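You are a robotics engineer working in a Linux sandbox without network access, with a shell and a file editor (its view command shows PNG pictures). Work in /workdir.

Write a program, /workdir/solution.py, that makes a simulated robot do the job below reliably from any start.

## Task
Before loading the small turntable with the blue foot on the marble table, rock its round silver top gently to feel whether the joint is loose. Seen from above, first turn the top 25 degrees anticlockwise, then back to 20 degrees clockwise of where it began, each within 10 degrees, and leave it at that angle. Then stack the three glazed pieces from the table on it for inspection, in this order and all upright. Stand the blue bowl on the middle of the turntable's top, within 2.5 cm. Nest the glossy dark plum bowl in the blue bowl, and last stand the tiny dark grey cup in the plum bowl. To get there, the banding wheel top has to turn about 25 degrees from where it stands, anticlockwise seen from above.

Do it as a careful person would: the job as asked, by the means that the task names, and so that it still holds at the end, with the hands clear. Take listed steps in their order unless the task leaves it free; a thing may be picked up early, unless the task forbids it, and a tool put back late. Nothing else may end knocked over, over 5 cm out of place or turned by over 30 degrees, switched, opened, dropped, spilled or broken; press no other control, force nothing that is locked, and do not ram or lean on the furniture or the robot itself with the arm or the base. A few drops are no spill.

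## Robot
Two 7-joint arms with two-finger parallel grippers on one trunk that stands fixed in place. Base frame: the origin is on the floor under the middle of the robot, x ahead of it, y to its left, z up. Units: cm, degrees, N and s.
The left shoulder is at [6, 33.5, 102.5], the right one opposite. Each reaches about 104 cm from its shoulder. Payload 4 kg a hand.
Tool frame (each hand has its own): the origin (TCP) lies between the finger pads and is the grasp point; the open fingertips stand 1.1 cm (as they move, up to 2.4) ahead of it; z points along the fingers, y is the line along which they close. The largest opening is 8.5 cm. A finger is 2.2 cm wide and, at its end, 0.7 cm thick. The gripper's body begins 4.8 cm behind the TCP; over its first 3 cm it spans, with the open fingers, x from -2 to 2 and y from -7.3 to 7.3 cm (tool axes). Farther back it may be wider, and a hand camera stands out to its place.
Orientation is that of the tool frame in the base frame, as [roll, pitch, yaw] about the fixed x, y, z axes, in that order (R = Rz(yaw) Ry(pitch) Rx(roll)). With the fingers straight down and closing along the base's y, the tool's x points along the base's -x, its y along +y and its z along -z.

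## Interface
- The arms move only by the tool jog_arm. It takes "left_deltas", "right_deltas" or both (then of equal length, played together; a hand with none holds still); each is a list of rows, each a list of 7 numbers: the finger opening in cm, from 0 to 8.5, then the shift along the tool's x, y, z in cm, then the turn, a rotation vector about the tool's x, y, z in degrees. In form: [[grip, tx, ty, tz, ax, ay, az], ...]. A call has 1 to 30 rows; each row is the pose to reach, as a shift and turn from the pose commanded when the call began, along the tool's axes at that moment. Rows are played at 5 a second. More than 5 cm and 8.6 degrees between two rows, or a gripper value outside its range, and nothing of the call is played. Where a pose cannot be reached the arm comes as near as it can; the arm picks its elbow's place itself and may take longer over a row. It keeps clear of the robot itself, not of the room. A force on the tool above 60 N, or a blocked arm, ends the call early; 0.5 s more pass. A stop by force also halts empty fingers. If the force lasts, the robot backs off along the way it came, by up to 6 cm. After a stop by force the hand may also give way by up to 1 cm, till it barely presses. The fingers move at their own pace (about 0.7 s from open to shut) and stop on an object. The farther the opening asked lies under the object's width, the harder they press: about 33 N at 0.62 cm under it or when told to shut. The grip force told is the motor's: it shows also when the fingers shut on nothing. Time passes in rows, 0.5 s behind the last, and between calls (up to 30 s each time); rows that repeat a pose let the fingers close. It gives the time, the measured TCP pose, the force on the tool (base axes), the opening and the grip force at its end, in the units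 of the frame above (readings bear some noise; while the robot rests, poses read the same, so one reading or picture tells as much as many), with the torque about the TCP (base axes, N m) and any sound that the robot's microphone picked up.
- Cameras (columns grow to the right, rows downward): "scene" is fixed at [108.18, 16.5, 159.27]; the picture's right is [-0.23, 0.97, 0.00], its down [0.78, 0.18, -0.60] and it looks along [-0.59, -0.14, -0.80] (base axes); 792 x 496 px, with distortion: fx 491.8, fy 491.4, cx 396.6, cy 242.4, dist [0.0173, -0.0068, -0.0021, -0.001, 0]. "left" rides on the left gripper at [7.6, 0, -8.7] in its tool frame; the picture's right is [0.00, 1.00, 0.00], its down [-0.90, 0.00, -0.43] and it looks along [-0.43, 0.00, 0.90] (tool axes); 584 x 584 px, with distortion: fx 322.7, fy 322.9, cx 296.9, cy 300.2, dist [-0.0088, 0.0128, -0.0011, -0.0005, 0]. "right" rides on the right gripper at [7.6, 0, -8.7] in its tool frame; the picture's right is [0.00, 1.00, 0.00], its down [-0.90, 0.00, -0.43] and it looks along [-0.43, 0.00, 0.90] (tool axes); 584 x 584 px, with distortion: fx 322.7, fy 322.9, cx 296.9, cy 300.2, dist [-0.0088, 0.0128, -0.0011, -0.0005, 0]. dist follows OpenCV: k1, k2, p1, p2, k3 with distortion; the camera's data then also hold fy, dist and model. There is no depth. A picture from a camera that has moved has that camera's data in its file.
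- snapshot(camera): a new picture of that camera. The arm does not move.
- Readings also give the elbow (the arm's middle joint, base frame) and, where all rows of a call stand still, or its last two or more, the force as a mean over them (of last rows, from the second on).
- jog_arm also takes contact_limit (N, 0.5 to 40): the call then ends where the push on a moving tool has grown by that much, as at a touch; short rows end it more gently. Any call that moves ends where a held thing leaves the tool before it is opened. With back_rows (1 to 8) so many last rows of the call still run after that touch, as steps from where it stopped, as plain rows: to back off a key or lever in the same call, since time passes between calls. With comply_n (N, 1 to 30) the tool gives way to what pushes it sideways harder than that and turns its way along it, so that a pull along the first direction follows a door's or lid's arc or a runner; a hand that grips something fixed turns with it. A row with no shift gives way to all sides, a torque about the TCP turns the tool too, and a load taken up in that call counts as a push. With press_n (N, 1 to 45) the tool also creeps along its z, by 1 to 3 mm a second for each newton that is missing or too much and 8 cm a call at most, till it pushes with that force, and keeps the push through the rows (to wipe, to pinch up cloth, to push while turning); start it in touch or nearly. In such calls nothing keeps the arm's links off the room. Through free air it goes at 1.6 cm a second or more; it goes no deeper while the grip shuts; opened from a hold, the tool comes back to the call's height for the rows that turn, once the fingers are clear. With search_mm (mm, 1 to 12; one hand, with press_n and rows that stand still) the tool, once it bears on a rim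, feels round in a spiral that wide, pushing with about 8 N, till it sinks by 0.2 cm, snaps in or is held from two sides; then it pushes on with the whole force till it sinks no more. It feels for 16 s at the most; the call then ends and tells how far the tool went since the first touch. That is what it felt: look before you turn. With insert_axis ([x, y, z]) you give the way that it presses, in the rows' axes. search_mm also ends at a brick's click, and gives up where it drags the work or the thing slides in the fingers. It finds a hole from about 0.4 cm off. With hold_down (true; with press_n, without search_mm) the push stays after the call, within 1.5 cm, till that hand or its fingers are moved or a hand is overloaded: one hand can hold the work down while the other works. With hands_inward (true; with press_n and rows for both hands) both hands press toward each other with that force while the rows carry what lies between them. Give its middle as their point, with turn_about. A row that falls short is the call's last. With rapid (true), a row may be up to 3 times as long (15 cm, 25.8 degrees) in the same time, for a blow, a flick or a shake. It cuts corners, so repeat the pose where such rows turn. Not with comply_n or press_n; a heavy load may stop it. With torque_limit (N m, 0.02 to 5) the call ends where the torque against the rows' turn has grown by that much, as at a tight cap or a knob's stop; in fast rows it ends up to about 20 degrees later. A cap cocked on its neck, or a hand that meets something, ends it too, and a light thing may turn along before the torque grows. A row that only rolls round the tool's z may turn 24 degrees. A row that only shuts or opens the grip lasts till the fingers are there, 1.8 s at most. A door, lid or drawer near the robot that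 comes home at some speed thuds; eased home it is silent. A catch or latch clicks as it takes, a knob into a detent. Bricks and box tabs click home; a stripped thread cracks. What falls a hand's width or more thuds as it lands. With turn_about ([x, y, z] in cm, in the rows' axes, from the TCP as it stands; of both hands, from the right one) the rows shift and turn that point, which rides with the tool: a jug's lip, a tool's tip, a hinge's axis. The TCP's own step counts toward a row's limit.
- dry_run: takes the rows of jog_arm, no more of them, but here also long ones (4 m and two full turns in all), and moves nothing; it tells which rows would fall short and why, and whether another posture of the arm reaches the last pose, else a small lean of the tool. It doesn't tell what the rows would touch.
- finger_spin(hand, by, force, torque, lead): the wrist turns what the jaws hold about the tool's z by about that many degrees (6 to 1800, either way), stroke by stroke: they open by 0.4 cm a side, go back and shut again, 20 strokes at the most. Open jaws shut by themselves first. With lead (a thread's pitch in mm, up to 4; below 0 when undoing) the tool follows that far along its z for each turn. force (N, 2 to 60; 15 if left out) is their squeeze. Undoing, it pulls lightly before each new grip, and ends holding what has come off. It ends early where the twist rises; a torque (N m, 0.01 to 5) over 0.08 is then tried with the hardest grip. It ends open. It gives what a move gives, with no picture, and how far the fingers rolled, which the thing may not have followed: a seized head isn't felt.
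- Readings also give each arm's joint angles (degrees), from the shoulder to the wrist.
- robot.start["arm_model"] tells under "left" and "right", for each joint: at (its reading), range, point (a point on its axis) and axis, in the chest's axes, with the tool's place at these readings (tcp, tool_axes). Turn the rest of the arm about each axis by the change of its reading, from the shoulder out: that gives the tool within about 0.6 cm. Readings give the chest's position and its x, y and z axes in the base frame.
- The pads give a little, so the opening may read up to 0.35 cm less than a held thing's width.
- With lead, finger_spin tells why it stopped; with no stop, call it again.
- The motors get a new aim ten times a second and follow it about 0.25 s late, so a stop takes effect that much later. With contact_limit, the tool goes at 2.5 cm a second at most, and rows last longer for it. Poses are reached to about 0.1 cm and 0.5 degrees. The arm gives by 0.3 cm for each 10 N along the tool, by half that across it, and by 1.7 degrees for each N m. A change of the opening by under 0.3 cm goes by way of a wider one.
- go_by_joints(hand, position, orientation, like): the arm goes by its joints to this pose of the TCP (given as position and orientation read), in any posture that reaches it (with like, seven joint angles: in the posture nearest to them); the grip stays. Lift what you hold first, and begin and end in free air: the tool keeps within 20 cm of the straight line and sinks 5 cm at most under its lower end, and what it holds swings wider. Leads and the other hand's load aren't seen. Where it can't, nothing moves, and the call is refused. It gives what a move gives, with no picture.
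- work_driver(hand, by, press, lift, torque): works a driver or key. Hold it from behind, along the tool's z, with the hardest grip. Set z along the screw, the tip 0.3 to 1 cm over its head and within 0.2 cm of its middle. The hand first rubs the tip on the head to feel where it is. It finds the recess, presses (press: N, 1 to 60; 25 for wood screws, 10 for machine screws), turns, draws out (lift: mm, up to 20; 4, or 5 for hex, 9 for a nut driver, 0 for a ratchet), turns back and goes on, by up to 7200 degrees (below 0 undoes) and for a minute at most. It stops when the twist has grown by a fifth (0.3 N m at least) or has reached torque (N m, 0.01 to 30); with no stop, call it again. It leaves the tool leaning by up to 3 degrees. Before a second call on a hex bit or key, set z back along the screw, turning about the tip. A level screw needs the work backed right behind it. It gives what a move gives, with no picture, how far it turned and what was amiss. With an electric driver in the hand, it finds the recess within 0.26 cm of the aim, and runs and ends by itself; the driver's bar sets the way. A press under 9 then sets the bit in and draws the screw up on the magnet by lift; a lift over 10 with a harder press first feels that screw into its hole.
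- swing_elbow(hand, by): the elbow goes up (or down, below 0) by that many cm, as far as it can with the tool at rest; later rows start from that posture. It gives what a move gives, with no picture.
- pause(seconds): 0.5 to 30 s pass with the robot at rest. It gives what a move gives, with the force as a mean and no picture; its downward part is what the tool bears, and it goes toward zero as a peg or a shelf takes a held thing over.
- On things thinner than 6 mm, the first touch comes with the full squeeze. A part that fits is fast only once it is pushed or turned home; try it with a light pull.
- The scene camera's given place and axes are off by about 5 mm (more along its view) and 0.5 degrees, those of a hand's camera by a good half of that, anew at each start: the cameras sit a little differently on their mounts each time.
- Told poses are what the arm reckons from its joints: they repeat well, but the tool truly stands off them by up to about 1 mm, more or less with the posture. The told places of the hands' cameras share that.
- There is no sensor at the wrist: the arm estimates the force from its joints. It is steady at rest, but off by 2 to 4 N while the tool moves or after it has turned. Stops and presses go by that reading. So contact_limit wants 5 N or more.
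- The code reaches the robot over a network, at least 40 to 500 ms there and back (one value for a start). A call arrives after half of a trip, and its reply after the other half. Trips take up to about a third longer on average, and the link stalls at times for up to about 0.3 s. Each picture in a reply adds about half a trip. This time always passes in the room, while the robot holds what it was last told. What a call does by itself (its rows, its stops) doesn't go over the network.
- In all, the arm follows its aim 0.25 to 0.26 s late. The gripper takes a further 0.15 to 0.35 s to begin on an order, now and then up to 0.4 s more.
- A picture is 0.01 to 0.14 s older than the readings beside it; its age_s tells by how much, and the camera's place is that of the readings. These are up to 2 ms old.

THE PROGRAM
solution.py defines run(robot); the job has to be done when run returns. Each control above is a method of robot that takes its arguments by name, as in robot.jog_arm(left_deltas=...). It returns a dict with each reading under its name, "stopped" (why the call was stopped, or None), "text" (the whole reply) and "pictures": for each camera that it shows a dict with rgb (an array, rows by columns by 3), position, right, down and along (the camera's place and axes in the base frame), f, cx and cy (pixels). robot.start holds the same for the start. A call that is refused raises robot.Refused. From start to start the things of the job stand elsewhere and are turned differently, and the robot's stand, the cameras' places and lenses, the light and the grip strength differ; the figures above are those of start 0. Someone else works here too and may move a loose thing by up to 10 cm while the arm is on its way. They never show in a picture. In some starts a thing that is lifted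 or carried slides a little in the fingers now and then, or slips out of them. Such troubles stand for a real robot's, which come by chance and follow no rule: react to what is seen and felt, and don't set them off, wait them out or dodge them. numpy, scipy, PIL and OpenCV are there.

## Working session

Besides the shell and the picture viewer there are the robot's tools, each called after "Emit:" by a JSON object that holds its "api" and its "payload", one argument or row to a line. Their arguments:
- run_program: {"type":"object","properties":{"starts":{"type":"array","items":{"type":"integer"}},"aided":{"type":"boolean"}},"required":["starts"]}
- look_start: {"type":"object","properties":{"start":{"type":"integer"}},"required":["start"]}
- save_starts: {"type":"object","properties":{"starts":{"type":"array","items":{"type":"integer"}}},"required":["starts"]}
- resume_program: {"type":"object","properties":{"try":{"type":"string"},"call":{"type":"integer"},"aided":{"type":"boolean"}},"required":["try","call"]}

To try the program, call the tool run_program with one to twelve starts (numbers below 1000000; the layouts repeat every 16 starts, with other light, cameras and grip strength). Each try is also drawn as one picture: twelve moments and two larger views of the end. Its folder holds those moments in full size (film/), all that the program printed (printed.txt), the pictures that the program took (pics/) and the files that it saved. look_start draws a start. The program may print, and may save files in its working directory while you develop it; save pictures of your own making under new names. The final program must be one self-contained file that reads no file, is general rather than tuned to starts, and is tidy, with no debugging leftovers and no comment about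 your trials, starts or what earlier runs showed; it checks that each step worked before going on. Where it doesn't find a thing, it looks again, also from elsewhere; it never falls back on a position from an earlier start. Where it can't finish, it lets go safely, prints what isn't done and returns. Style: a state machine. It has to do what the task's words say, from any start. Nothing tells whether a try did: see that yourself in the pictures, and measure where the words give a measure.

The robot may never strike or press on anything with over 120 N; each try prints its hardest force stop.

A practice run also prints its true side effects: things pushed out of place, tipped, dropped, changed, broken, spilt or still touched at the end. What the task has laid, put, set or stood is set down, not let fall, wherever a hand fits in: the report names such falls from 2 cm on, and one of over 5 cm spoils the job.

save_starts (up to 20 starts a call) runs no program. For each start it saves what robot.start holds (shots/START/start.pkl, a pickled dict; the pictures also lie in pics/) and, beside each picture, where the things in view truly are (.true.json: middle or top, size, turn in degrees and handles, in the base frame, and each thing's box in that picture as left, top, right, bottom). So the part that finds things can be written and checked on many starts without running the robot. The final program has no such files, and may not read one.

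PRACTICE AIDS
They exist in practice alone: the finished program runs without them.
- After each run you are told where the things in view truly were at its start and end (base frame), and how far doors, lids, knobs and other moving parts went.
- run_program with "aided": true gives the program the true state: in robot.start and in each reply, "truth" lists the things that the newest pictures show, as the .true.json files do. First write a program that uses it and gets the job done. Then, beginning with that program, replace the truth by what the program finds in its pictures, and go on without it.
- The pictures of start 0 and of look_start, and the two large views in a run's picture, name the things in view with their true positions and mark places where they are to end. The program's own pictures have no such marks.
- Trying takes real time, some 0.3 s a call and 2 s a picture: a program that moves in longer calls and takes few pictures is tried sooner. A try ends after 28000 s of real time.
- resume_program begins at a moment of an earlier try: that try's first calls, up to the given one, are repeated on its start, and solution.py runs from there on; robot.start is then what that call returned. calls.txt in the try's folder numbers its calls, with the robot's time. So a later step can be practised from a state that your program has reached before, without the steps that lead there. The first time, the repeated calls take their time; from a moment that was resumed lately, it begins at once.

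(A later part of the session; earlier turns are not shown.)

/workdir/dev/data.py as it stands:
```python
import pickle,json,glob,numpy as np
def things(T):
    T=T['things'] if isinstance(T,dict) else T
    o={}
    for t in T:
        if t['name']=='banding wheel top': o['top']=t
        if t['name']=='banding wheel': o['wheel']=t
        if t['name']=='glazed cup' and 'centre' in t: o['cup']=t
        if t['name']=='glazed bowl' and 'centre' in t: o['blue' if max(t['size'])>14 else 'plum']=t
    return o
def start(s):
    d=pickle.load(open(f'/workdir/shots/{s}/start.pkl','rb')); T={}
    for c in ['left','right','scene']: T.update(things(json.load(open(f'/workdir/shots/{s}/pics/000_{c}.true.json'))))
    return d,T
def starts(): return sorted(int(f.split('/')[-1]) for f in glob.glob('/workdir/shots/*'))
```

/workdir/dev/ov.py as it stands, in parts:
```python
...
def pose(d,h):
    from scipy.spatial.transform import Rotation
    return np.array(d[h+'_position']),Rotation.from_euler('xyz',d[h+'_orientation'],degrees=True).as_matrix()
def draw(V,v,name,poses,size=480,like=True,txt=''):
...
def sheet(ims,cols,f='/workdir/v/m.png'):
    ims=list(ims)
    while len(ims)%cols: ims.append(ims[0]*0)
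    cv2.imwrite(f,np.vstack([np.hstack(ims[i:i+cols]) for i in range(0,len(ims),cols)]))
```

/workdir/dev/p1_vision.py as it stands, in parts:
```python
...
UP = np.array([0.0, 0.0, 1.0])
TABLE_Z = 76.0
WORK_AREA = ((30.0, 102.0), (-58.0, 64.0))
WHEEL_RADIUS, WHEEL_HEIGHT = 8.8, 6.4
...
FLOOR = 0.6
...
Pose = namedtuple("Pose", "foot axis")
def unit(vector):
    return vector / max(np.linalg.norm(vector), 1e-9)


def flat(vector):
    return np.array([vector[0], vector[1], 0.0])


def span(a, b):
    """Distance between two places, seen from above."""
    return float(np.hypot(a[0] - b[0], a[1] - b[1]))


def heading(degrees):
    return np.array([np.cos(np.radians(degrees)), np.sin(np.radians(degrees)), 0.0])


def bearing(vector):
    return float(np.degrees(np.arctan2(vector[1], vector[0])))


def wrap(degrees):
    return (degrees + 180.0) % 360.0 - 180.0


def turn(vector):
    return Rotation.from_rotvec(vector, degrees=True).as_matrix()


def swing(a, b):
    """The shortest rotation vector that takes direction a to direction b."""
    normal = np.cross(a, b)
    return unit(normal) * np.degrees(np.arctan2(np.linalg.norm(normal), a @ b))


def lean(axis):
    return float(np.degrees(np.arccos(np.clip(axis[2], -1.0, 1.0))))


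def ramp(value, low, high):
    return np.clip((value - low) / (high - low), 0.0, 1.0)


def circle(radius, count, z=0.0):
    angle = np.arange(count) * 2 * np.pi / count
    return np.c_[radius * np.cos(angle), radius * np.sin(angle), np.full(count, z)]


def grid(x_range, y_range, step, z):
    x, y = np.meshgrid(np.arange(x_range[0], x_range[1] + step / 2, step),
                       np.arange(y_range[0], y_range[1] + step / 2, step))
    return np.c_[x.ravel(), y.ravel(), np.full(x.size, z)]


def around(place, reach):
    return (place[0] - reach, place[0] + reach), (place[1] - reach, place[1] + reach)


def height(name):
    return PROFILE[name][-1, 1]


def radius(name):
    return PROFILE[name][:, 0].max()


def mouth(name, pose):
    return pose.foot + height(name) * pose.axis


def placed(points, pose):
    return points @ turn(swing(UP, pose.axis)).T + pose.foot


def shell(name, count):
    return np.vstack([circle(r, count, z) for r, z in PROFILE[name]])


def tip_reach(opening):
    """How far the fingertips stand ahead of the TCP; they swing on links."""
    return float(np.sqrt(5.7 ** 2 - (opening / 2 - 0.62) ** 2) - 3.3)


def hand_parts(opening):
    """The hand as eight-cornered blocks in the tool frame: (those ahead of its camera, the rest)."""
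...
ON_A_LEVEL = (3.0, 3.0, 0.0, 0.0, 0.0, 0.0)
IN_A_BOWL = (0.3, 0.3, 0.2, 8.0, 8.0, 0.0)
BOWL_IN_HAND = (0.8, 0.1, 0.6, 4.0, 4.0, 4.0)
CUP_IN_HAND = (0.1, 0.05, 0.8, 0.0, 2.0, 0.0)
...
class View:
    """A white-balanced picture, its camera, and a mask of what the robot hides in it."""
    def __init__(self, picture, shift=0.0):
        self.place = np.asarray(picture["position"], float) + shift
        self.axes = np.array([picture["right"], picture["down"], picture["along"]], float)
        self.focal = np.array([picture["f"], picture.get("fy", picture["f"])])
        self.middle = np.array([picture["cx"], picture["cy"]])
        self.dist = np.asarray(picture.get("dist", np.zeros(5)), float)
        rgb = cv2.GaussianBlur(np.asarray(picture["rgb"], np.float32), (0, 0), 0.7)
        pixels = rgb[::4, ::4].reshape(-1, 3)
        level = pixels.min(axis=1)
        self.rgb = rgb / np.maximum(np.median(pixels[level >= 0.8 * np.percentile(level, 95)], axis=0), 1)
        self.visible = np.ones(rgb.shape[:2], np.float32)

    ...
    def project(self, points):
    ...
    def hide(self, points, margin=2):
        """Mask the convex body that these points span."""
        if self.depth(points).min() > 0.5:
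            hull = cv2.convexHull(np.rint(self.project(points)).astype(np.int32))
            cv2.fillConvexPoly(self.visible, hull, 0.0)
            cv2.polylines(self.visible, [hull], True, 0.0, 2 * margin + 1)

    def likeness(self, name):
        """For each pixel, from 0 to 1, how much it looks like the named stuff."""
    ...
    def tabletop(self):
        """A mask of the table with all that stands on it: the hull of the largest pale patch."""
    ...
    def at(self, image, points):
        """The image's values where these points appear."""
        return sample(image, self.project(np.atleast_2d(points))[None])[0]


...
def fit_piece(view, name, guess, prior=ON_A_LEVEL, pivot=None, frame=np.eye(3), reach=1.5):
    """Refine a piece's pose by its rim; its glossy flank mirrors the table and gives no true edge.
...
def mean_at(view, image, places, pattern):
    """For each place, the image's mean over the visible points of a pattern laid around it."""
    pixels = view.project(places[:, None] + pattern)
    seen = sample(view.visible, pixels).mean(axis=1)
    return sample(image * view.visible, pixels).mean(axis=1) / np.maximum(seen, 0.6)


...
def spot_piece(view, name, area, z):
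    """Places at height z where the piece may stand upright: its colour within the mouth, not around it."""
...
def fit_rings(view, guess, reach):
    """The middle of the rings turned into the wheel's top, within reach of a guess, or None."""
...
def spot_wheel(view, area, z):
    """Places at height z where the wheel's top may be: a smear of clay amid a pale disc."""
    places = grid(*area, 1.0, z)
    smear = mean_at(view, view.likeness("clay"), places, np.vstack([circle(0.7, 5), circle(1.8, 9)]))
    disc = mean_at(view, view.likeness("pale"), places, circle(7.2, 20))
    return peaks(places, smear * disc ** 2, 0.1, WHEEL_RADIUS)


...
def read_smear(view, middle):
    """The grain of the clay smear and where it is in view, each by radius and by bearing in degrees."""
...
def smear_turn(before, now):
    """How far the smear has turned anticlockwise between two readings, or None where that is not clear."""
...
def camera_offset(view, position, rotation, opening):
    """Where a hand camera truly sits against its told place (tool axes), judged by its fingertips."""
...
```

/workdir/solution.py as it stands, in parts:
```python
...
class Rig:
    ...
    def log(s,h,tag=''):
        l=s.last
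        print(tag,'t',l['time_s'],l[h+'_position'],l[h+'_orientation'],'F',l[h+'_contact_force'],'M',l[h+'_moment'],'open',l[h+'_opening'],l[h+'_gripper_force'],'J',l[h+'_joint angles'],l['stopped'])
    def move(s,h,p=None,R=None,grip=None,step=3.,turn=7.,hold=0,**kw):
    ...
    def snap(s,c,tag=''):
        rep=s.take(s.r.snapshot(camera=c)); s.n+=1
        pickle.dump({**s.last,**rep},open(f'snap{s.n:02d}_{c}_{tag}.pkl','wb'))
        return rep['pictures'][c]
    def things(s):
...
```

View /workdir/v/m.png

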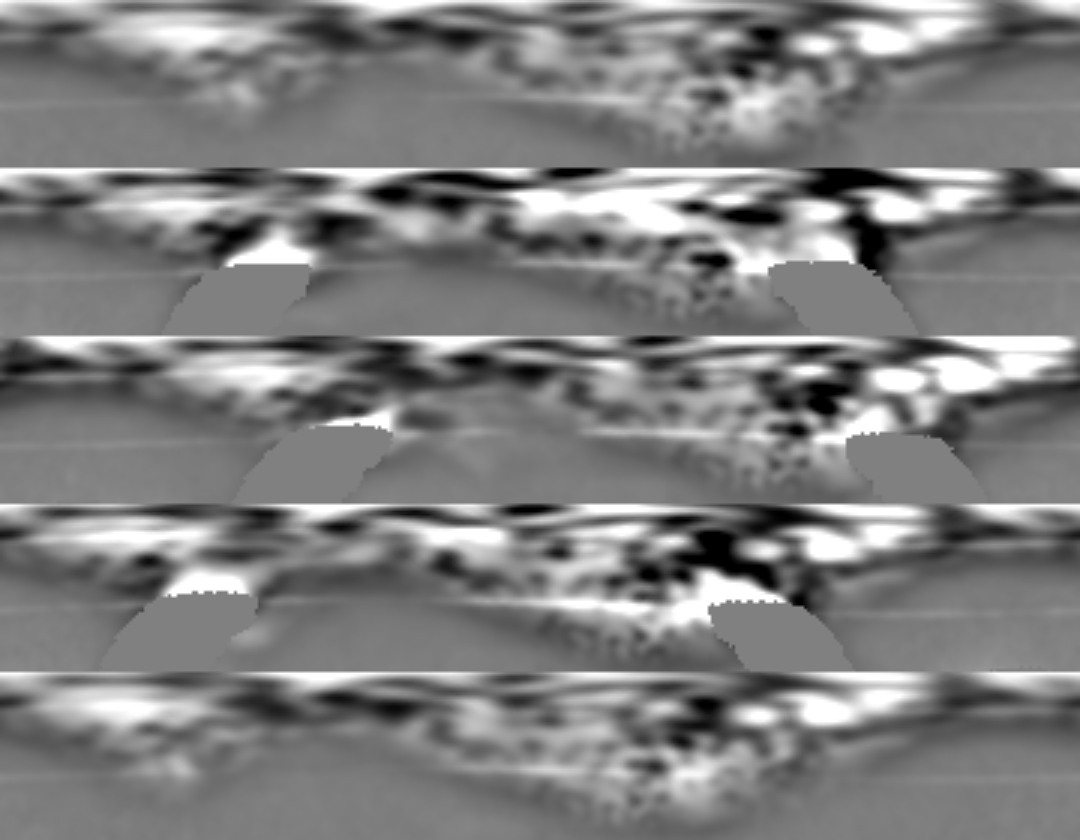

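```bash
cd /workdir && cat > dev/p2_motion.py <<'EOF'


# ---------------------------------------------------------------- moving

Tool = namedtuple("Tool", "position rotation")

SHOULDER = np.array([6.0, 33.5, 102.5])
WRIST_TO_TCP = 30.95
STRETCH = (28.0, 71.3)  # Least and most distance from shoulder to wrist.
WIDE_OPEN = 8.5

# Steps per row.
BRISK, STEADY, SLOW, CREEP = 3.0, 1.8, 0.5, 0.15


class Snag(Exception):
    """A step did not go as it should."""


def facing(camera_bearing, pointing=-UP):
    """The tool's rotation with its camera on that side, then tipped to point that way."""
    across = heading(camera_bearing)
    return turn(swing(-UP, pointing)) @ np.c_[across, np.cross(-UP, across), -UP]


def attitude(rotation):
    """The reverse of facing: the camera's bearing, and the tip as a rotation vector."""
    tip = swing(-UP, rotation[:, 2])
    return bearing(turn(-tip) @ rotation[:, 0]), tip


def tipped(toward, degrees):
    """The downward direction, tipped toward a bearing."""
    return heading(toward) * np.sin(np.radians(degrees)) - UP * np.cos(np.radians(degrees))


def shifted(tool, shift):
    return Tool(tool.position + shift, tool.rotation)


def backed(tool, distance):
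    return shifted(tool, -distance * tool.rotation[:, 2])


def to_base(points, tool):
    return points @ tool.rotation.T + tool.position


def pose_in_tool(pose, tool):
    return Pose((pose.foot - tool.position) @ tool.rotation, pose.axis @ tool.rotation)


def pose_in_base(pose, tool):
    return Pose(to_base(pose.foot, tool), tool.rotation @ pose.axis)


class Arm:
    """One arm with its gripper and camera. Both arms share the newest readings."""

    def __init__(self, robot, readings, name):
        self.robot, self.readings, self.name = robot, readings, name
        self.side = 1 if name == "left" else -1
        self.shoulder = SHOULDER * [1, self.side, 1]
        self.grip = WIDE_OPEN
        self.camera_offset, self.offset_support = np.zeros(3), 0.8

    def call(self, control, **arguments):
        reply = getattr(self.robot, control)(**arguments)
        self.readings.update(reply)
        return reply

    def reading(self, key):
        return np.asarray(self.readings[f"{self.name}_{key}"], float)

    @property
    def tool(self):
        rotation = Rotation.from_euler("xyz", self.reading("orientation"), degrees=True)
        return Tool(self.reading("position"), rotation.as_matrix())

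    @property
    def opening(self):
        return float(np.clip(self.reading("opening"), 0.0, WIDE_OPEN))

    def to_wrist(self, tool):
        return backed(tool, WRIST_TO_TCP).position - self.shoulder

    def roll(self, tool):
        """About the angle of the last joint in that pose."""
        return self.side * wrap(bearing(self.to_wrist(tool)) - attitude(tool.rotation)[0])

    def strain(self, tool):
        """How awkward a pose is for the arm; infinite where it is out of reach."""
        stretch, roll = np.linalg.norm(self.to_wrist(tool)), self.roll(tool)
        if not STRETCH[0] <= stretch <= STRETCH[1] or abs(roll) > 155:
            return np.inf
        return 3 * ramp(stretch, 40.0, STRETCH[0]) + 0.5 * ramp(stretch, 68.0, STRETCH[1]) + abs(roll - 110) / 90

    def within_reach(self, tool):
        """The pose, drawn level toward the shoulder as far as the arm's length demands."""
        wrist = self.to_wrist(tool)
        excess = np.linalg.norm(flat(wrist)) - np.sqrt(STRETCH[1] ** 2 - wrist[2] ** 2)
        return shifted(tool, -max(excess, 0.0) * unit(flat(wrist)))

    def jog(self, rows, **options):
        """Play rows of a shift and a turn; tells why the call was stopped, if it was."""
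        deltas = [[float(value) for value in (self.grip, *row)] for row in rows]
        return self.call("jog_arm", **{f"{self.name}_deltas": deltas}, **options)["stopped"]

    def path(self, goal, step):
        """Poses along a straight, eased line to the goal, turning the way that the last joint allows."""
        start = self.tool
        (first, first_tip), (last, last_tip) = attitude(start.rotation), attitude(goal.rotation)
        about = (wrap(bearing(self.to_wrist(goal)) - bearing(self.to_wrist(start)))
                 + self.side * (self.reading("joint angles")[6] - self.roll(goal)))
        spin = about + wrap(last - first - about)
        degrees = abs(spin) + np.linalg.norm(last_tip - first_tip)
        rows = max(np.linalg.norm(goal.position - start.position) / step, degrees / min(8.0, 2.0 + 2.5 * step))
        shares = np.linspace(0.0, 1.0, int(1.4 * rows) + 2)[1:]
        shares -= 0.4 * np.sin(2 * np.pi * shares) / (2 * np.pi)
        return [Tool(start.position + share * (goal.position - start.position),
                     turn(first_tip + share * (last_tip - first_tip)) @ facing(first + share * spin))
                for share in shares]

    def follow(self, goal, step, **options):
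        """Go toward the goal; tells why the arm was stopped, if it was."""
        origin, poses = self.tool, self.path(goal, step)
        while poses:
            leg, poses = poses[:22], poses[22:]
            stopped = self.jog([(*(position - origin.position) @ origin.rotation,
                                 *Rotation.from_matrix(origin.rotation.T @ rotation).as_rotvec(degrees=True))
                                for position, rotation in leg], **options)
            if stopped:
                return stopped
            origin = self.tool
        return None

    def move(self, goal, step=BRISK, **options):
        """Go to the goal through free air."""
        stopped = self.follow(goal, step, **options)
        if stopped or np.linalg.norm(self.tool.position - goal.position) > 1.0:
            raise Snag(f"the {self.name} arm did not get where it should: {stopped or 'it fell short'}")

    def set_grip(self, opening):
        self.grip = opening
        self.jog([np.zeros(6)] * 3)

    def look(self):
        picture = self.call("snapshot", camera=self.name)["pictures"][self.name]
        if self.opening > 8.0:
            offset, support = camera_offset(View(picture), *self.tool, self.opening)
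            if support > self.offset_support:
                self.camera_offset, self.offset_support = offset, support
        view = View(picture, self.tool.rotation @ self.camera_offset)
        for part in hand_parts(self.opening)[0]:
            view.hide(to_base(part, self.tool))
        return view

    def hide_in(self, view):
        """Mask this arm in the picture of another camera."""
        for part in sum(hand_parts(self.opening), []):
            view.hide(to_base(part, self.tool), margin=4)
        joints = [self.shoulder, self.reading("elbow"), backed(self.tool, WRIST_TO_TCP).position]
        cube = np.array(list(product((-5.0, 5.0), repeat=3)))
        for near, far in zip(joints, joints[1:]):
            view.hide(np.vstack([near + cube, far + cube]))


# ---------------------------------------------------------------- choosing a grasp

Grasp = namedtuple("Grasp", "arm tool fit_for_stack")
Cylinder = namedtuple("Cylinder", "top radius")

OPENING = {"blue": 4.0, "plum": 4.0, "cup": 7.0}
SQUEEZE = {"blue": 0.0, "plum": 0.0, "cup": 3.8}
LET_GO = {"blue": 4.0, "plum": 4.0, "cup": 5.8}

# A bowl is pinched at its rim: the wall's radius, its flare, and how deep the fingertips go.
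PINCH = {"blue": (6.9, 16.0, 2.3), "plum": (6.2, 13.0, 1.4)}

# With more slant than this the hand would meet the stack when it sets the piece on it.
MOST_SLANT = {"blue": 45, "plum": 0, "cup": 20}


def holds(name, pose):
    """Ways to hold a piece: the tool's pose, its slant about the closing line, and how clumsy that is."""
    frame = turn(swing(UP, pose.axis))
    slants = (0, 10, -10, 20, -20, 30, -30, 45, -45)
    for inward in bearing(pose.axis) + np.arange(0.0, 360.0, 15.0):
        if name == "cup":
            for slant in slants:
                rotation = frame @ facing(inward) @ turn([0, slant, 0])
                yield backed(Tool(pose.foot + 2.8 * pose.axis, rotation), 0.9), slant, abs(slant) / 12
            continue
        wall, flare, depth = PINCH[name]
        rim = placed(UP * height(name) - wall * heading(inward), pose)
        for side, (slant, extra) in product((90, -90), [(0, 5), (0, 10), *((slant, 0) for slant in slants)]):
            rotation = frame @ facing(inward + side, tipped(inward, flare + extra)) @ turn([0, slant, 0])
            yield (backed(Tool(rim, rotation), tip_reach(0.4) - depth), slant,
                   abs(slant) / 12 + extra / 5 + abs(wrap(inward)) / 60)


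def hand_points(opening):
    """Points that fill the hand, in the tool frame."""
    shares = np.linspace(0.0, 1.0, 4)
    weights = np.array([np.einsum("i,j,k->ijk", *([1 - s, s] for s in triple)).ravel()
                        for triple in product(shares, repeat=3)])
    return np.vstack([weights @ part for part in sum(hand_parts(opening), [])])


def clearance(points, cylinders):
    """The least distance from the points to any of these upright cylinders."""
    gaps = [np.hypot(np.maximum(np.linalg.norm(points[:, :2] - top[:2], axis=1) - size, 0.0),
                     np.maximum(points[:, 2] - top[2], 0.0)).min() for top, size in cylinders]
    return min(gaps, default=np.inf)


class Clutter:
    """The other things on the table. A point may lie in one where no picture shows bare table behind it."""

    UNSEEN = 0.25

    def __init__(self, views, cup):
        self.maps = []
        for view in views:
            judged = view.tabletop() * view.visible
            known = np.maximum.reduce([view.likeness(stuff) for stuff in ("pale", "blue", "plum", "clay")])
            marks = ((known < 0.5) * cv2.erode(judged, np.ones((7, 7), np.uint8))).astype(np.float32)
            if cup is not None:
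                body = placed(shell("cup", 12) * 1.5 - UP, cup)
                cv2.fillConvexPoly(marks, cv2.convexHull(view.project(body).astype(np.int32)), 0.0)
            marks = cv2.dilate(cv2.erode(marks, np.ones((3, 3), np.uint8)), np.ones((17, 17), np.uint8))
            self.maps.append((view, (cv2.blur(marks, (11, 11)) - self.UNSEEN) * judged))

    def risk(self, points):
        doubts = [self.UNSEEN + view.at(marks, points) for view, marks in self.maps]
        return np.maximum(np.prod(doubts, axis=0) - self.UNSEEN ** len(doubts), 0.0).mean()


def choose_grasp(arms, name, pose, cylinders, clutter, table_z):
    """The least awkward grasp that an arm reaches with room to spare, or None."""
    options = []
    for (tool, slant, clumsiness), arm in product(holds(name, pose), arms):
        fit_for_stack = abs(slant) <= MOST_SLANT[name]
        cost = clumsiness + arm.strain(tool) + abs(pose.foot[1] - arm.shoulder[1]) / 10
        options.append((cost + (0.0 if fit_for_stack else 8.0), Grasp(arm, tool, fit_for_stack)))
    hand = hand_points(OPENING[name])
    best, least = None, np.inf
    for cost, grasp in sorted(options, key=lambda option: option[0]):
        if cost >= least:
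            break
        swept = np.vstack([to_base(hand, backed(grasp.tool, distance)) for distance in (0.0, 2.5, 5.0)])
        room = clearance(swept, cylinders)
        if room > 0.6 and swept[:, 2].min() > table_z + 0.5:
            cost += 3 * ramp(room, 2.5, 0.6) + min(150 * clutter.risk(swept), 6.0)
            if cost < least:
                best, least = grasp, cost
    return best


def upright_hold(arm, held, foot, cylinders):
    """The easiest tool pose in which the held piece stands upright with its foot at that place."""
    level = turn(swing(arm.tool.rotation @ held.axis, UP)) @ arm.tool.rotation
    hand = hand_points(WIDE_OPEN)

    def cost(tool):
        return (arm.strain(tool) + abs(arm.roll(tool) - arm.roll(arm.tool)) / 120
                + 20 * ramp(clearance(to_base(hand, tool), cylinders), 2.5, 0.0))

    rotations = [turn(UP * degrees) @ level for degrees in range(0, 360, 10)]
    return min((Tool(foot - rotation @ held.foot, rotation) for rotation in rotations), key=cost)


def spare_place(view, name, near, arm, cylinders):
    """A roomy, bare place on the table close to a given one and in easy reach, or None."""
    places = grid(*WORK_AREA, 2.0, near[2])
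    pattern = np.vstack([circle(r, 16) for r in np.linspace(1.0, radius(name) + 4.0, 4)])
    bare = mean_at(view, view.likeness("pale") * view.tabletop(), places, pattern) > 0.98
    roomy = [place for place in places[bare] if 45.0 < span(place, arm.shoulder) < 68.0
             and clearance(place[None], cylinders) > radius(name) + 8.0]
    return min(roomy, key=lambda place: span(place, near) + span(place, arm.shoulder), default=None)
EOF
cat > dev/p3_job.py <<'EOF'


# ---------------------------------------------------------------- the job

ROCKING = (25.0, -20.0)  # Anticlockwise from where the top began; it stays at the last.
ANGLE_SLACK, ANGLE_LIMIT = 4.0, 10.0
CENTRE_SLACK, CENTRE_LIMIT = 1.5, 2.5
MOST_LEAN = 12.0
MOST_VISITS = 9  # To one state, for one step of the job.

DUTY = {
    "blue": "stand the blue bowl on the middle of the turntable",
    "plum": "nest the plum bowl in the blue bowl",
    "cup": "stand the cup in the plum bowl",
}


class State(Enum):
    FIND_WHEEL = auto()
    INSPECT = auto()
    TURN_WHEEL = auto()
    FIND_PIECE = auto()
    APPROACH = auto()
    PICK_UP = auto()
    CARRY = auto()
    SET_DOWN = auto()
    RECOVER = auto()
    FINISH = auto()


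class Job:
    """The state machine. Each state is the method of its name, which returns the next state."""

    def __init__(self, robot):
        readings = dict(robot.start)
        self.troubles = (Snag, robot.Refused)
        self.arms = [Arm(robot, readings, name) for name in ("left", "right")]
        self.arm = self.arms[0]
        self.table_z = TABLE_Z
        self.wheel = None  # The middle of its top.
        self.first_smear = None
        self.angle = None
        self.aims = list(ROCKING)  # The angles that the top has yet to reach.
        self.stack = {}  # The poses of the pieces that are in place.
        self.loose = {}  # The poses of the others, as last seen.
        self.scene = self.clutter = None
        self.grasp = None
        self.held = None  # The pose of the piece in the tool frame.
        self.target = None  # Where its foot is to go.
        self.hitch = None

    def run(self):
        state, visits = State.FIND_WHEEL, Counter()
        while state is not State.FINISH and visits[state, self.piece] < MOST_VISITS:
            visits[state, self.piece] += 1
            try:
                state = getattr(self, state.name.lower())()
            except self.troubles as trouble:
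                state, self.hitch = State.RECOVER, str(trouble)
        self.finish()

    # ---- states

    def find_wheel(self):
        """Spot the wheel in the scene and confirm it with a hand camera; else search the table."""
        for arm in self.arms:
            self.park(arm)
        z = self.table_z + WHEEL_HEIGHT
        self.look_at_scene()
        for place in self.on_table(spot_wheel(self.scene, WORK_AREA, z))[:3] + self.viewpoints():
            self.wheel = find_wheel(self.look_from_above(place), around(place, 30.0), z)
            if self.wheel is not None:
                return State.INSPECT
        raise Snag("the turntable was not found")

    def inspect(self):
        """See how the top is turned and what stands on it, and decide what comes next."""
        for aside in (0.0, -25.0, 15.0):
            self.arm.move(self.viewing(self.wheel, 22.5, aside))
            view = self.arm.look()
            self.read_stack(view)
            if self.read_wheel(view):
                break
        if self.aims:
            if self.angle is None:
                self.hitch = "the turn of the top could not be seen"
                return State.FIND_WHEEL
            if abs(self.angle - self.aims[0]) <= ANGLE_SLACK:
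                self.aims.pop(0)
        if list(self.stack) == ["blue"] and span(self.stack["blue"].foot, self.wheel) > CENTRE_SLACK:
            self.loose["blue"] = self.stack.pop("blue")
            return State.APPROACH
        if self.aims or (self.angle is not None and abs(self.angle - ROCKING[-1]) > ANGLE_SLACK):
            return State.TURN_WHEEL
        return State.FIND_PIECE if self.piece else State.FINISH

    def turn_wheel(self):
        """Rest the fingertips on the top, or on the middle of its load, and turn it with the wrist."""
        arm = self.arm
        if "cup" in self.stack:
            spot, arm.grip = mouth("cup", self.stack["cup"]), 3.5
        else:
            spot, arm.grip = self.seat(), 2.5 if self.stack else WIDE_OPEN
        rotation = facing(bearing(spot - arm.shoulder) - arm.side * 125)
        touch = Tool(spot + UP * tip_reach(arm.grip), rotation)
        arm.move(shifted(touch, UP * 9.0))
        arm.move(shifted(touch, UP * 1.5), STEADY)
        if not arm.follow(shifted(touch, -UP * 1.5), CREEP, contact_limit=5):
            raise Snag("the fingers did not meet the turntable")
        while True:
            aim = self.aims[0] if self.aims else ROCKING[-1]
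            by = float(np.clip(self.angle - aim, -60.0, 60.0))
            angles = [0.0, 0.0, *np.linspace(0.0, by, int(abs(by) / 2.5) + 3), by]
            stopped = arm.jog([(0, 0, 0, 0, 0, angle) for angle in angles], press_n=8)
            if stopped or len(self.aims) < 2:
                break
            if not self.read_wheel(arm.look()) or abs(self.angle - aim) > ANGLE_SLACK:
                break
            self.aims.pop(0)
        arm.move(shifted(arm.tool, UP * 0.9), CREEP)
        arm.move(shifted(arm.tool, UP * 8.0), STEADY)
        arm.grip = WIDE_OPEN
        return State.INSPECT

    def find_piece(self):
        """Spot the loose pieces in the scene and confirm the next with a hand camera; else search for it."""
        name = self.piece
        self.look_at_scene()
        spots = {other: self.on_table(spot_piece(self.scene, other, WORK_AREA, self.table_z))
                 for other in PIECES if other not in self.stack}
        self.loose.update({other: Pose(places[0], UP) for other, places in spots.items() if places})
        for place in spots[name][:3] + self.viewpoints():
            view = self.look_from_above(place)
            poses = {other: find_piece(view, other, around(place, 30.0), self.table_z) for other in spots}
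            self.loose.update({other: pose for other, pose in poses.items() if pose})
            if poses[name]:
                self.clutter = Clutter([self.scene, view], self.loose.get("cup"))
                return State.APPROACH
        raise Snag("the next piece was not found standing on the table")

    def approach(self):
        """Bring the open fingers just over the piece, and see that it still stands there."""
        name, pose = self.piece, self.loose[self.piece]
        self.grasp = choose_grasp(self.arms, name, pose, self.obstacles(), self.clutter, self.table_z)
        if self.grasp is None:
            raise Snag("no hand gets at the next piece")
        self.take(self.grasp.arm)
        self.arm.grip = OPENING[name]
        self.arm.move(self.arm.within_reach(backed(self.grasp.tool, 16.0)))
        self.arm.move(backed(self.grasp.tool, 5.0), STEADY)
        return State.PICK_UP if self.follow_piece() else self.back_off(State.FIND_PIECE)

    def pick_up(self):
        """Lower the fingers round the piece, look once more, grip it and lift it."""
        arm, name = self.arm, self.piece
        arm.move(self.grasp.tool, SLOW, contact_limit=10)
        if not self.follow_piece():
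            return self.back_off(State.FIND_PIECE)
        arm.set_grip(SQUEEZE[name])
        self.held = pose_in_tool(self.loose[name], arm.tool)
        self.check_grip()
        arm.move(arm.within_reach(shifted(arm.tool, UP * 2.0)), SLOW)
        return State.CARRY

    def carry(self):
        """Carry the piece over its seat, or to a roomier place where the grasp does not suit the stack."""
        arm, name = self.arm, self.piece
        self.read_hold(arm.look())
        foot = pose_in_base(self.held, arm.tool).foot
        if self.grasp.fit_for_stack:
            self.target, obstacles = self.seat(), []
        else:
            obstacles = self.obstacles()
            self.target = spare_place(self.scene, name, flat(foot) + UP * self.table_z, arm, obstacles)
            if self.target is None:
                raise Snag("there is no room to take a better hold of the piece")
        goal = upright_hold(arm, self.held, self.target, obstacles)
        clear_z = self.summit() + (3.5 if name == "cup" else 2.5)
        arm.move(arm.within_reach(shifted(arm.tool, UP * max(clear_z - foot[2], 0.0))), STEADY)
        arm.move(arm.within_reach(shifted(goal, UP * (clear_z - self.target[2]))), STEADY)
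        return State.SET_DOWN

    def set_down(self):
        """Level the piece, centre it over its seat, lower it and let go."""
        arm, name = self.arm, self.piece
        view = arm.look()
        self.read_hold(view)
        if self.grasp.fit_for_stack:
            self.read_seat(view)
            self.target = self.seat()
        arm.move(self.standing(self.target + UP * (1.5 if name == "blue" else 3.0)), 2 * SLOW)
        self.read_hold(arm.look())
        if name == "cup":
            arm.follow(self.standing(self.target - UP * 0.6), CREEP, contact_limit=5)
        else:
            goal = self.standing(self.target + UP * 0.15)
            if name == "plum" and self.grasp.fit_for_stack:
                # No finger fits between the bowls, so the outer one stays just over the blue rim.
                lowest = to_base(np.vstack(hand_parts(arm.opening)[0]), goal)[:, 2].min()
                goal = shifted(goal, UP * max(self.summit() + 0.15 - lowest, 0.0))
            arm.follow(goal, 2 * CREEP, contact_limit=10)
        arm.set_grip(LET_GO[name])
        self.held = None
        return self.back_off(State.INSPECT if self.grasp.fit_for_stack else State.FIND_PIECE)

    def recover(self):
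        """After a snag, go on with a piece that is still held; else get clear and take stock."""
        if self.holding():
            return State.CARRY
        if self.held:
            self.held = None
            self.arm.set_grip(LET_GO[self.piece])
        return self.back_off(State.FIND_WHEEL if self.wheel is None else State.INSPECT)

    def finish(self):
        """Put back what is still held, take the hands clear, and tell how the job stands."""
        try:
            if self.holding():
                self.arm.move(self.arm.within_reach(shifted(self.grasp.tool, UP * 17.0)), STEADY)
                self.arm.follow(self.grasp.tool, SLOW, contact_limit=8)
                self.arm.set_grip(LET_GO[self.piece])
            self.back_off(State.FINISH)
            for arm in self.arms:
                self.park(arm)
        except self.troubles as trouble:
            print(f"Not done: take the hands clear ({trouble}).")
        undone = self.undone()
        for duty in undone:
            print(f"Not done: {duty}.")
        if not undone:
            print(f"Done: the top was rocked and stands at {self.angle:+.0f} degrees, with the pieces stacked on it.")
        elif self.hitch:
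            print(f"The last trouble was that {self.hitch}.")

    # ---- what is known

    @property
    def piece(self):
        """The next piece to go on the stack, if any."""
        return next((name for name in PIECES if name not in self.stack), None)

    def seat(self):
        """Where the next piece's foot belongs."""
        if not self.stack:
            return self.wheel
        below = list(self.stack.values())[-1]
        return below.foot + FLOOR * below.axis

    def summit(self):
        """The height of the wheel with its load."""
        return max([self.wheel[2]] + [placed(shell(name, 12), pose)[:, 2].max() for name, pose in self.stack.items()])

    def obstacles(self):
        pieces = {**self.loose, **self.stack}
        return [Cylinder(self.wheel, WHEEL_RADIUS)] + [
            Cylinder(mouth(name, pose), radius(name) + 0.2) for name, pose in pieces.items() if name != self.piece]

    def holding(self):
        return self.held is not None and self.arm.opening > SQUEEZE[self.piece] + 0.12

    def undone(self):
        duties = [f"turn the top to {aim:+.0f} degrees" for aim in self.aims]
        if not self.aims and self.angle is None:
            duties.append("confirm that the top has kept its angle")
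        elif not self.aims and abs(self.angle - ROCKING[-1]) > ANGLE_LIMIT:
            duties.append(f"leave the top at {ROCKING[-1]:+.0f} degrees")
        if "blue" in self.stack and span(self.stack["blue"].foot, self.wheel) > CENTRE_LIMIT:
            duties.append(DUTY["blue"])
        return duties + [DUTY[name] for name in PIECES if name not in self.stack]

    # ---- looking

    def look_at_scene(self):
        self.scene = View(self.arm.call("snapshot", camera="scene")["pictures"]["scene"])
        for arm in self.arms:
            arm.hide_in(self.scene)

    def on_table(self, places):
        table = cv2.dilate(self.scene.tabletop(), np.ones((9, 9), np.uint8))
        return [place for place in places if self.scene.at(table, flat(place) + UP * self.table_z)[0] > 0.5]

    def viewpoints(self):
        """Places whose views together cover the work area, the nearest first."""
        places = grid((55.0, 80.0), (-25.0, 25.0), 25.0, self.table_z)
        return sorted(places, key=lambda place: span(place, self.arm.tool.position))

    def viewing(self, place, over_table, aside=0.0):
        """A tool pose whose camera sees the place aslant, ahead of the fingers."""
        side = bearing(place - self.arm.shoulder) - self.arm.side * (145.0 + aside)
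        position = flat(place) + 6.0 * heading(side) + UP * (self.table_z + over_table)
        return self.arm.within_reach(Tool(position, facing(side, tipped(side + 180.0, 20.0))))

    def look_from_above(self, place):
        self.take(min(self.arms, key=lambda arm: span(place, arm.shoulder)))
        self.arm.move(self.viewing(place, 34.0))
        return self.arm.look()

    def read_stack(self, view):
        """Note which pieces stand in place, from the bottom up, and mask them in the picture."""
        self.stack = {}
        for name in PIECES:
            seat = self.seat()
            pose = None if name == "plum" else find_piece(view, name, around(seat, radius(name)), seat[2])
            if pose is None and name != "cup":
                fit = fit_piece(view, name, Pose(seat, UP), IN_A_BOWL if self.stack else ON_A_LEVEL, reach=2.0)
                pose = fit.pose if fit.support > 0.6 and fit.seen > 0.4 else None
            if pose is None or lean(pose.axis) > MOST_LEAN:
                break
            self.stack[name] = pose
        for name, pose in self.stack.items():
            view.hide(placed(shell(name, 36), pose), margin=3)

    def read_wheel(self, view):
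        """Note the top's middle and its angle; tells whether both were seen."""
        self.angle = None
        middle = fit_rings(view, self.wheel, 2.0)
        if middle is not None:
            self.wheel = middle
            smear = read_smear(view, middle)
            self.first_smear = self.first_smear or smear
            self.angle = smear_turn(self.first_smear, smear)
        return self.angle is not None

    def read_seat(self, view):
        """Find what the held piece is to stand on, in the picture that also shows that piece."""
        view.hide(placed(shell(self.piece, 36), pose_in_base(self.held, self.arm.tool)), margin=4)
        if self.stack:
            name, pose = list(self.stack.items())[-1]
            fit = fit_piece(view, name, pose)
            if fit.support > 0.6 and fit.seen > 0.25:
                self.stack[name] = fit.pose
        else:
            middle = fit_rings(view, self.wheel, 2.0)
            self.wheel = self.wheel if middle is None else middle

    def read_hold(self, view):
        """Note how the piece now sits in the fingers."""
        self.check_grip()
        name, tool = self.piece, self.arm.tool
        fit = fit_piece(view, name, pose_in_base(self.held, tool), CUP_IN_HAND if name == "cup" else BOWL_IN_HAND,
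                        backed(tool, -1.5).position, tool.rotation)
        if fit.support > 0.5:
            self.held = pose_in_tool(fit.pose, tool)

    def follow_piece(self):
        """Look at the piece again; tells whether it stands about where the grasp expects it."""
        name, before = self.piece, self.loose[self.piece]
        fit = fit_piece(self.arm.look(), name, before)
        if fit.support < 0.5 or span(fit.pose.foot, before.foot) > 0.8:
            return False
        self.loose[name] = fit.pose
        self.grasp = self.grasp._replace(tool=shifted(self.grasp.tool, fit.pose.foot - before.foot))
        return True

    # ---- small moves

    def check_grip(self):
        if not self.holding():
            raise Snag("the piece is not in the fingers")

    def standing(self, foot):
        """The tool pose nearest the present one that has the held piece upright with its foot there."""
        rotation = self.arm.tool.rotation
        rotation = turn(swing(rotation @ self.held.axis, UP)) @ rotation
        return Tool(foot - rotation @ self.held.foot, rotation)

    def back_off(self, then):
        """Draw the empty hand out along its fingers till it is over everything of the job."""
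        arm = self.arm
        rise = self.table_z + 21.0 - arm.tool.position[2]
        if rise > 0.0:
            arm.move(backed(arm.tool, 3.0), SLOW)
            arm.move(arm.within_reach(backed(arm.tool, max(rise / -arm.tool.rotation[2, 2] - 3.0, 0.0))))
        arm.grip = WIDE_OPEN
        return then

    def take(self, arm):
        """Work on with this arm, with the other out of its way."""
        if arm is not self.arm:
            self.park(self.arm)
        self.arm = arm

    def park(self, arm):
        arm.grip = WIDE_OPEN
        rest = Tool(np.array([40.0, 36.0 * arm.side, self.table_z + 34.0]), facing(-135.0 * arm.side))
        if span(arm.tool.position, rest.position) > 0.5:
            arm.move(rest)


def run(robot):
    Job(robot).run()
EOF
cat > dev/trace.py <<'EOF'


# ======== development tracing (not part of the final program)
import pickle as _pk, time as _time, traceback as _tb
np.set_printoptions(precision=2, suppress=True, linewidth=250)
_LOG = open('log.txt', 'w'); _T = {}; _J = []
def _log(*a): print(*a, file=_LOG, flush=True)
def _things(T):
    T = T['things'] if isinstance(T, dict) else T
    o = {}
    for t in T:
        if t['name'] == 'banding wheel top': o['top'] = t
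        if t['name'] == 'banding wheel': o['wheel'] = t
        if t['name'] == 'glazed cup' and 'centre' in t: o['cup'] = t
        if t['name'] == 'glazed bowl' and 'centre' in t: o['blue' if max(t['size']) > 14 else 'plum'] = t
    return o
class _Spy:
    def __init__(s, r): s.r = r; s.start = r.start; s.Refused = r.Refused; s.n = 0; s.last = dict(r.start); s.seen = {}
    def __getattr__(s, c):
        def f(**k):
            s.n += 1
            rep = getattr(s.r, c)(**k); s.last.update(rep); l = s.last
            if rep.get('truth'): _T.update(_things(rep['truth']))
            h = 'left' if 'left_deltas' in k or k.get('camera') == 'left' or k.get('hand') == 'left' else 'right'
            o = f"  {s.n} {c[:4]} {k.get('camera', h)[0]} t={l['time_s']}"
            if c != 'snapshot':
                o += f" P={l[h+'_position']} o={l[h+'_opening']} F={l[h+'_contact_force']} J6,7={l[h+'_joint angles'][5:]}"
            for n, t in _T.items():
                v = t.get('now') if n == 'top' else (t['centre'], t.get('yaw'), t.get('tilt'))
                if s.seen.get(n) != v: o += f" {n}={v}"
                s.seen[n] = v
            _log(o.replace(', ', ','), (rep.get('stopped') or '')[:90])
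            if c == 'snapshot':
                j = _J[0]
                _pk.dump({**l, 'pictures': {k['camera']: rep['pictures'][k['camera']]}, 'T': dict(_T), 'job': dict(wheel=j.wheel, piece=j.piece, held=j.held and tuple(j.held), offset=j.arm.camera_offset,
                    stack={a: tuple(b) for a, b in j.stack.items()}, loose={a: tuple(b) for a, b in j.loose.items()})}, open(f"snap{s.n:03d}_{k['camera']}_{_J[1]}-{j.piece}.pkl", 'wb'))
            return rep
        return f
def _err(n, p):
    c = p.foot + p.axis * height(n) / 2
    return f"{n}@{c} lean {lean(p.axis):.1f}" + (f" err {c - _T[n]['centre']} true {_T[n]['tilt']}" if n in _T else '')
def _wrap(name, after):
    g = getattr(Job, name)
    def f(self, *a):
        if name.upper() in State.__members__: _J[1] = name.replace('_', ''); _log(name.upper(), self.piece)
        try: r = g(self, *a)
        except Exception as e:
            if name.upper() in State.__members__: _log('!! SNAG', name, repr(e))
            raise
        if after: _log('    >', name, after(self, r))
        return r
    setattr(Job, name, f)
for _s in State: _wrap(_s.name.lower(), None)
_wrap('read_stack', lambda j, r: ' | '.join(_err(n, p) for n, p in j.stack.items()))
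_wrap('read_wheel', lambda j, r: f"{j.wheel} angle {j.angle}" + (f" true {_T['top']['now'] - 90:.1f}" if 'top' in _T else ''))
_wrap('read_hold', lambda j, r: f"{j.held.foot} " + _err(j.piece, pose_in_base(j.held, j.arm.tool)))
_wrap('read_seat', lambda j, r: f"{r} {j.seat()}")
_wrap('follow_piece', lambda j, r: f"{r} " + _err(j.piece, j.loose[j.piece]))
_cg = choose_grasp
def choose_grasp(arms, name, pose, cyl, clutter, z):
    t = _time.process_time(); g = _cg(arms, name, pose, cyl, clutter, z)
    if g:
        pts = to_base(hand_points(OPENING[name]), g.tool); b, tip = attitude(g.tool.rotation)
        _log(f"    > grasp {g.arm.name} cam {b:.0f} tip {np.linalg.norm(tip):.0f} inward {bearing(pose.foot - g.tool.position):.0f} roll {g.arm.roll(g.tool):.0f} stretch {np.linalg.norm(g.arm.to_wrist(g.tool)):.1f} fit {g.fit_for_stack} room {clearance(pts, cyl):.1f} risk {clutter.risk(pts):.4f} {_time.process_time() - t:.1f}s", _err(name, pose))
    return g
def run(robot):
    j = Job(_Spy(robot)); _J[:] = [j, '']
    try: j.run()
    except Exception: _log(_tb.format_exc()); raise
    _log('END', j.undone(), {n: (t['centre'], t.get('tilt'), t.get('now')) for n, t in _T.items()})
EOF
cat > dev/mk.sh <<'EOF'
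cd /workdir; cat dev/p1_vision.py dev/p2_motion.py dev/p3_job.py > dev/sol.py
if [ "$1" = final ]; then cp dev/sol.py solution.py; else cat dev/sol.py dev/trace.py $2 > solution.py; fi
python -c "import ast;ast.parse(open('solution.py').read())"
EOF
bash dev/mk.sh dev; df -h /workdir | tail -1
cat > dev/t11.py <<'EOF'
from ov import *
from data import *
from sol import *
import time
np.set_printoptions(precision=1,suppress=True,linewidth=200)
for s in range(16):
    d,T=start(s); arms=[Arm(None,d,n) for n in('left','right')]
    v=View(d['pictures']['scene'])
    for a in arms: a.hide_in(v)
    W=np.array(T['top']['centre']); W[2]=82.4
    P={n:Pose(np.array([*T[n]['centre'][:2],76.]),UP) for n in PIECES}
    cl=Clutter([v],P['cup']); o=f'{s} '
    for n in PIECES:
        pose=P.pop(n); cyl=[Cylinder(W,8.8)]+[Cylinder(mouth(k,p),radius(k)+.2) for k,p in P.items()]
        t=time.time(); g=choose_grasp(arms,n,pose,cyl,cl,76.); t=time.time()-t
        pts = to_base(hand_points(OPENING[n]), g.tool); b, tip = attitude(g.tool.rotation)
        o+=f"| {g.arm.name[0]} cam {b:.0f} tip {np.linalg.norm(tip):.0f} in {bearing(pose.foot - g.tool.position):.0f} roll {g.arm.roll(g.tool):.0f} st {np.linalg.norm(g.arm.to_wrist(g.tool)):.0f} {'' if g.fit_for_stack else 'SPARE'} room {clearance(pts, cyl):.1f} r {cl.risk(pts):.3f} "
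        P[n]=Pose(W,UP)
    print(o,round(t,1))
EOF
python dev/t11.py
```

```text
/dev/vda        252G  1.9G   80G   3% /
0 | r cam 120 tip 16 in 30 roll 119 st 39  room 17.8 r 0.140 | r cam 75 tip 13 in -15 roll 51 st 69  room 2.5 r 0.030 | l cam -105 tip 0 in 0 roll 102 st 46  room 14.0 r 0.039  0.1
1 | r cam 90 tip 16 in 0 roll 81 st 39  room 12.9 r 0.001 | r cam 60 tip 18 in -30 roll 37 st 70  room 10.5 r 0.001 | l cam -105 tip 0 in 0 roll 110 st 61  room 20.8 r 0.001  0.0
2 | r cam 165 tip 16 in -105 roll 148 st 63  room 6.1 r 0.001 | r cam 90 tip 13 in 0 roll 69 st 63  room 8.4 r 0.000 | l cam -105 tip 0 in 0 roll 113 st 49  room 21.1 r 0.130  0.1
3 | r cam 75 tip 16 in -15 roll 57 st 47  room 10.3 r 0.044 | r cam 135 tip 13 in 45 roll 116 st 63  room 3.6 r 0.022 | l cam -15 tip 0 in 0 roll -4 st 68  room 2.2 r 0.010  0.1
4 | r cam 60 tip 16 in -30 roll 34 st 40  room 10.4 r 0.000 | r cam 45 tip 18 in -45 roll 13 st 71  room 3.7 r 0.010 | l cam -90 tip 0 in 0 roll 103 st 48  room 19.7 r 0.000  0.0
5 | r cam 90 tip 16 in 0 roll 88 st 45  room 11.1 r 0.085 | r cam 75 tip 13 in -15 roll 62 st 69  room 13.6 r 0.015 | l cam -150 tip 0 in 0 roll 146 st 57  room 18.2 r 0.034  0.1
6 | r cam 90 tip 16 in 0 roll 91 st 42  room 13.5 r 0.104 | r cam 105 tip 13 in 15 roll 90 st 68  room 8.2 r 0.027 | l cam -150 tip 20 in -150 roll 155 st 60  room 22.3 r 0.032  0.1
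7 | r cam 136 tip 19 in 45 roll 151 st 37  room 18.7 r 0.000 | r cam 150 tip 13 in 60 roll 144 st 56  room 10.2 r 0.004 | l cam -105 tip 0 in 0 roll 103 st 49  room 12.8 r 0.086  0.1
8 | r cam 90 tip 16 in 0 roll 81 st 46  room 15.8 r 0.392 | l cam -135 tip 23 in -45 roll 114 st 71  room 4.4 r 0.012 | l cam -150 tip 20 in -150 roll 153 st 70  room 13.0 r 0.000  0.1
9 | r cam 90 tip 16 in 0 roll 88 st 55  room 14.0 r 0.333 | r cam 90 tip 13 in 0 roll 68 st 66  room 2.1 r 0.014 | l cam -60 tip 10 in -60 roll 46 st 70  room 4.2 r 0.015  0.0
10 | r cam 165 tip 16 in -105 roll 146 st 62  room 9.3 r 0.000 | r cam 90 tip 13 in 0 roll 70 st 65  room 10.7 r 0.000 | l cam -105 tip 10 in 75 roll 119 st 40  room 27.4 r 0.000  0.0Traceback (most recent call last):
  File "/workdir/dev/t11.py", line 16, in <module>
    pts = to_base(hand_points(OPENING[n]), g.tool); b, tip = attitude(g.tool.rotation)
                                           ^^^^^^
AttributeError: 'NoneType' object has no attribute 'tool'
```

```bash
cd /workdir && cat > dev/t12.py <<'EOF'
from ov import *
from data import *
from sol import *
ims=[]
L=[(pickle.load(open(f'runs/003_start0/snap{f}.pkl','rb')),c,h) for f,c,h in [('12_left_bluedown','left','right'),('09_scene_blueover','scene','right'),('35_scene_cupover','scene','left')]]
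L+=[(pickle.load(open(f'runs/003_start1/snap26_left_plumdown.pkl','rb')),'left','right'),(start(13)[0],'scene','left'),(start(13)[0],'scene','right')]
for d,c,h in L:
    v=View(d['pictures'][c]); p,R=pose(d,h); w=d[h+'_opening']
    m=p-R[:,2]*9; u=v.project(m); r=16*v.focal[0]/v.depth(m); S=300/r; M=np.array([[S,0,-(u[0]-r)*S],[0,S,-(u[1]-r)*S]])
    im=cv2.warpAffine((255*(d['pictures'][c]['rgb'][...,::-1]/255.)**.5).astype(np.uint8),M,(600,600),flags=cv2.INTER_CUBIC)
    for part in sum(hand_parts(w),[]):
        q=v.project(part@R.T+p)*S+M[:,2]; cv2.polylines(im,[cv2.convexHull(q.astype(np.int32))],True,(0,255,0),1)
    ims.append(im)
sheet(ims,3)
EOF
python dev/t12.py
```

```text
(no output)
```

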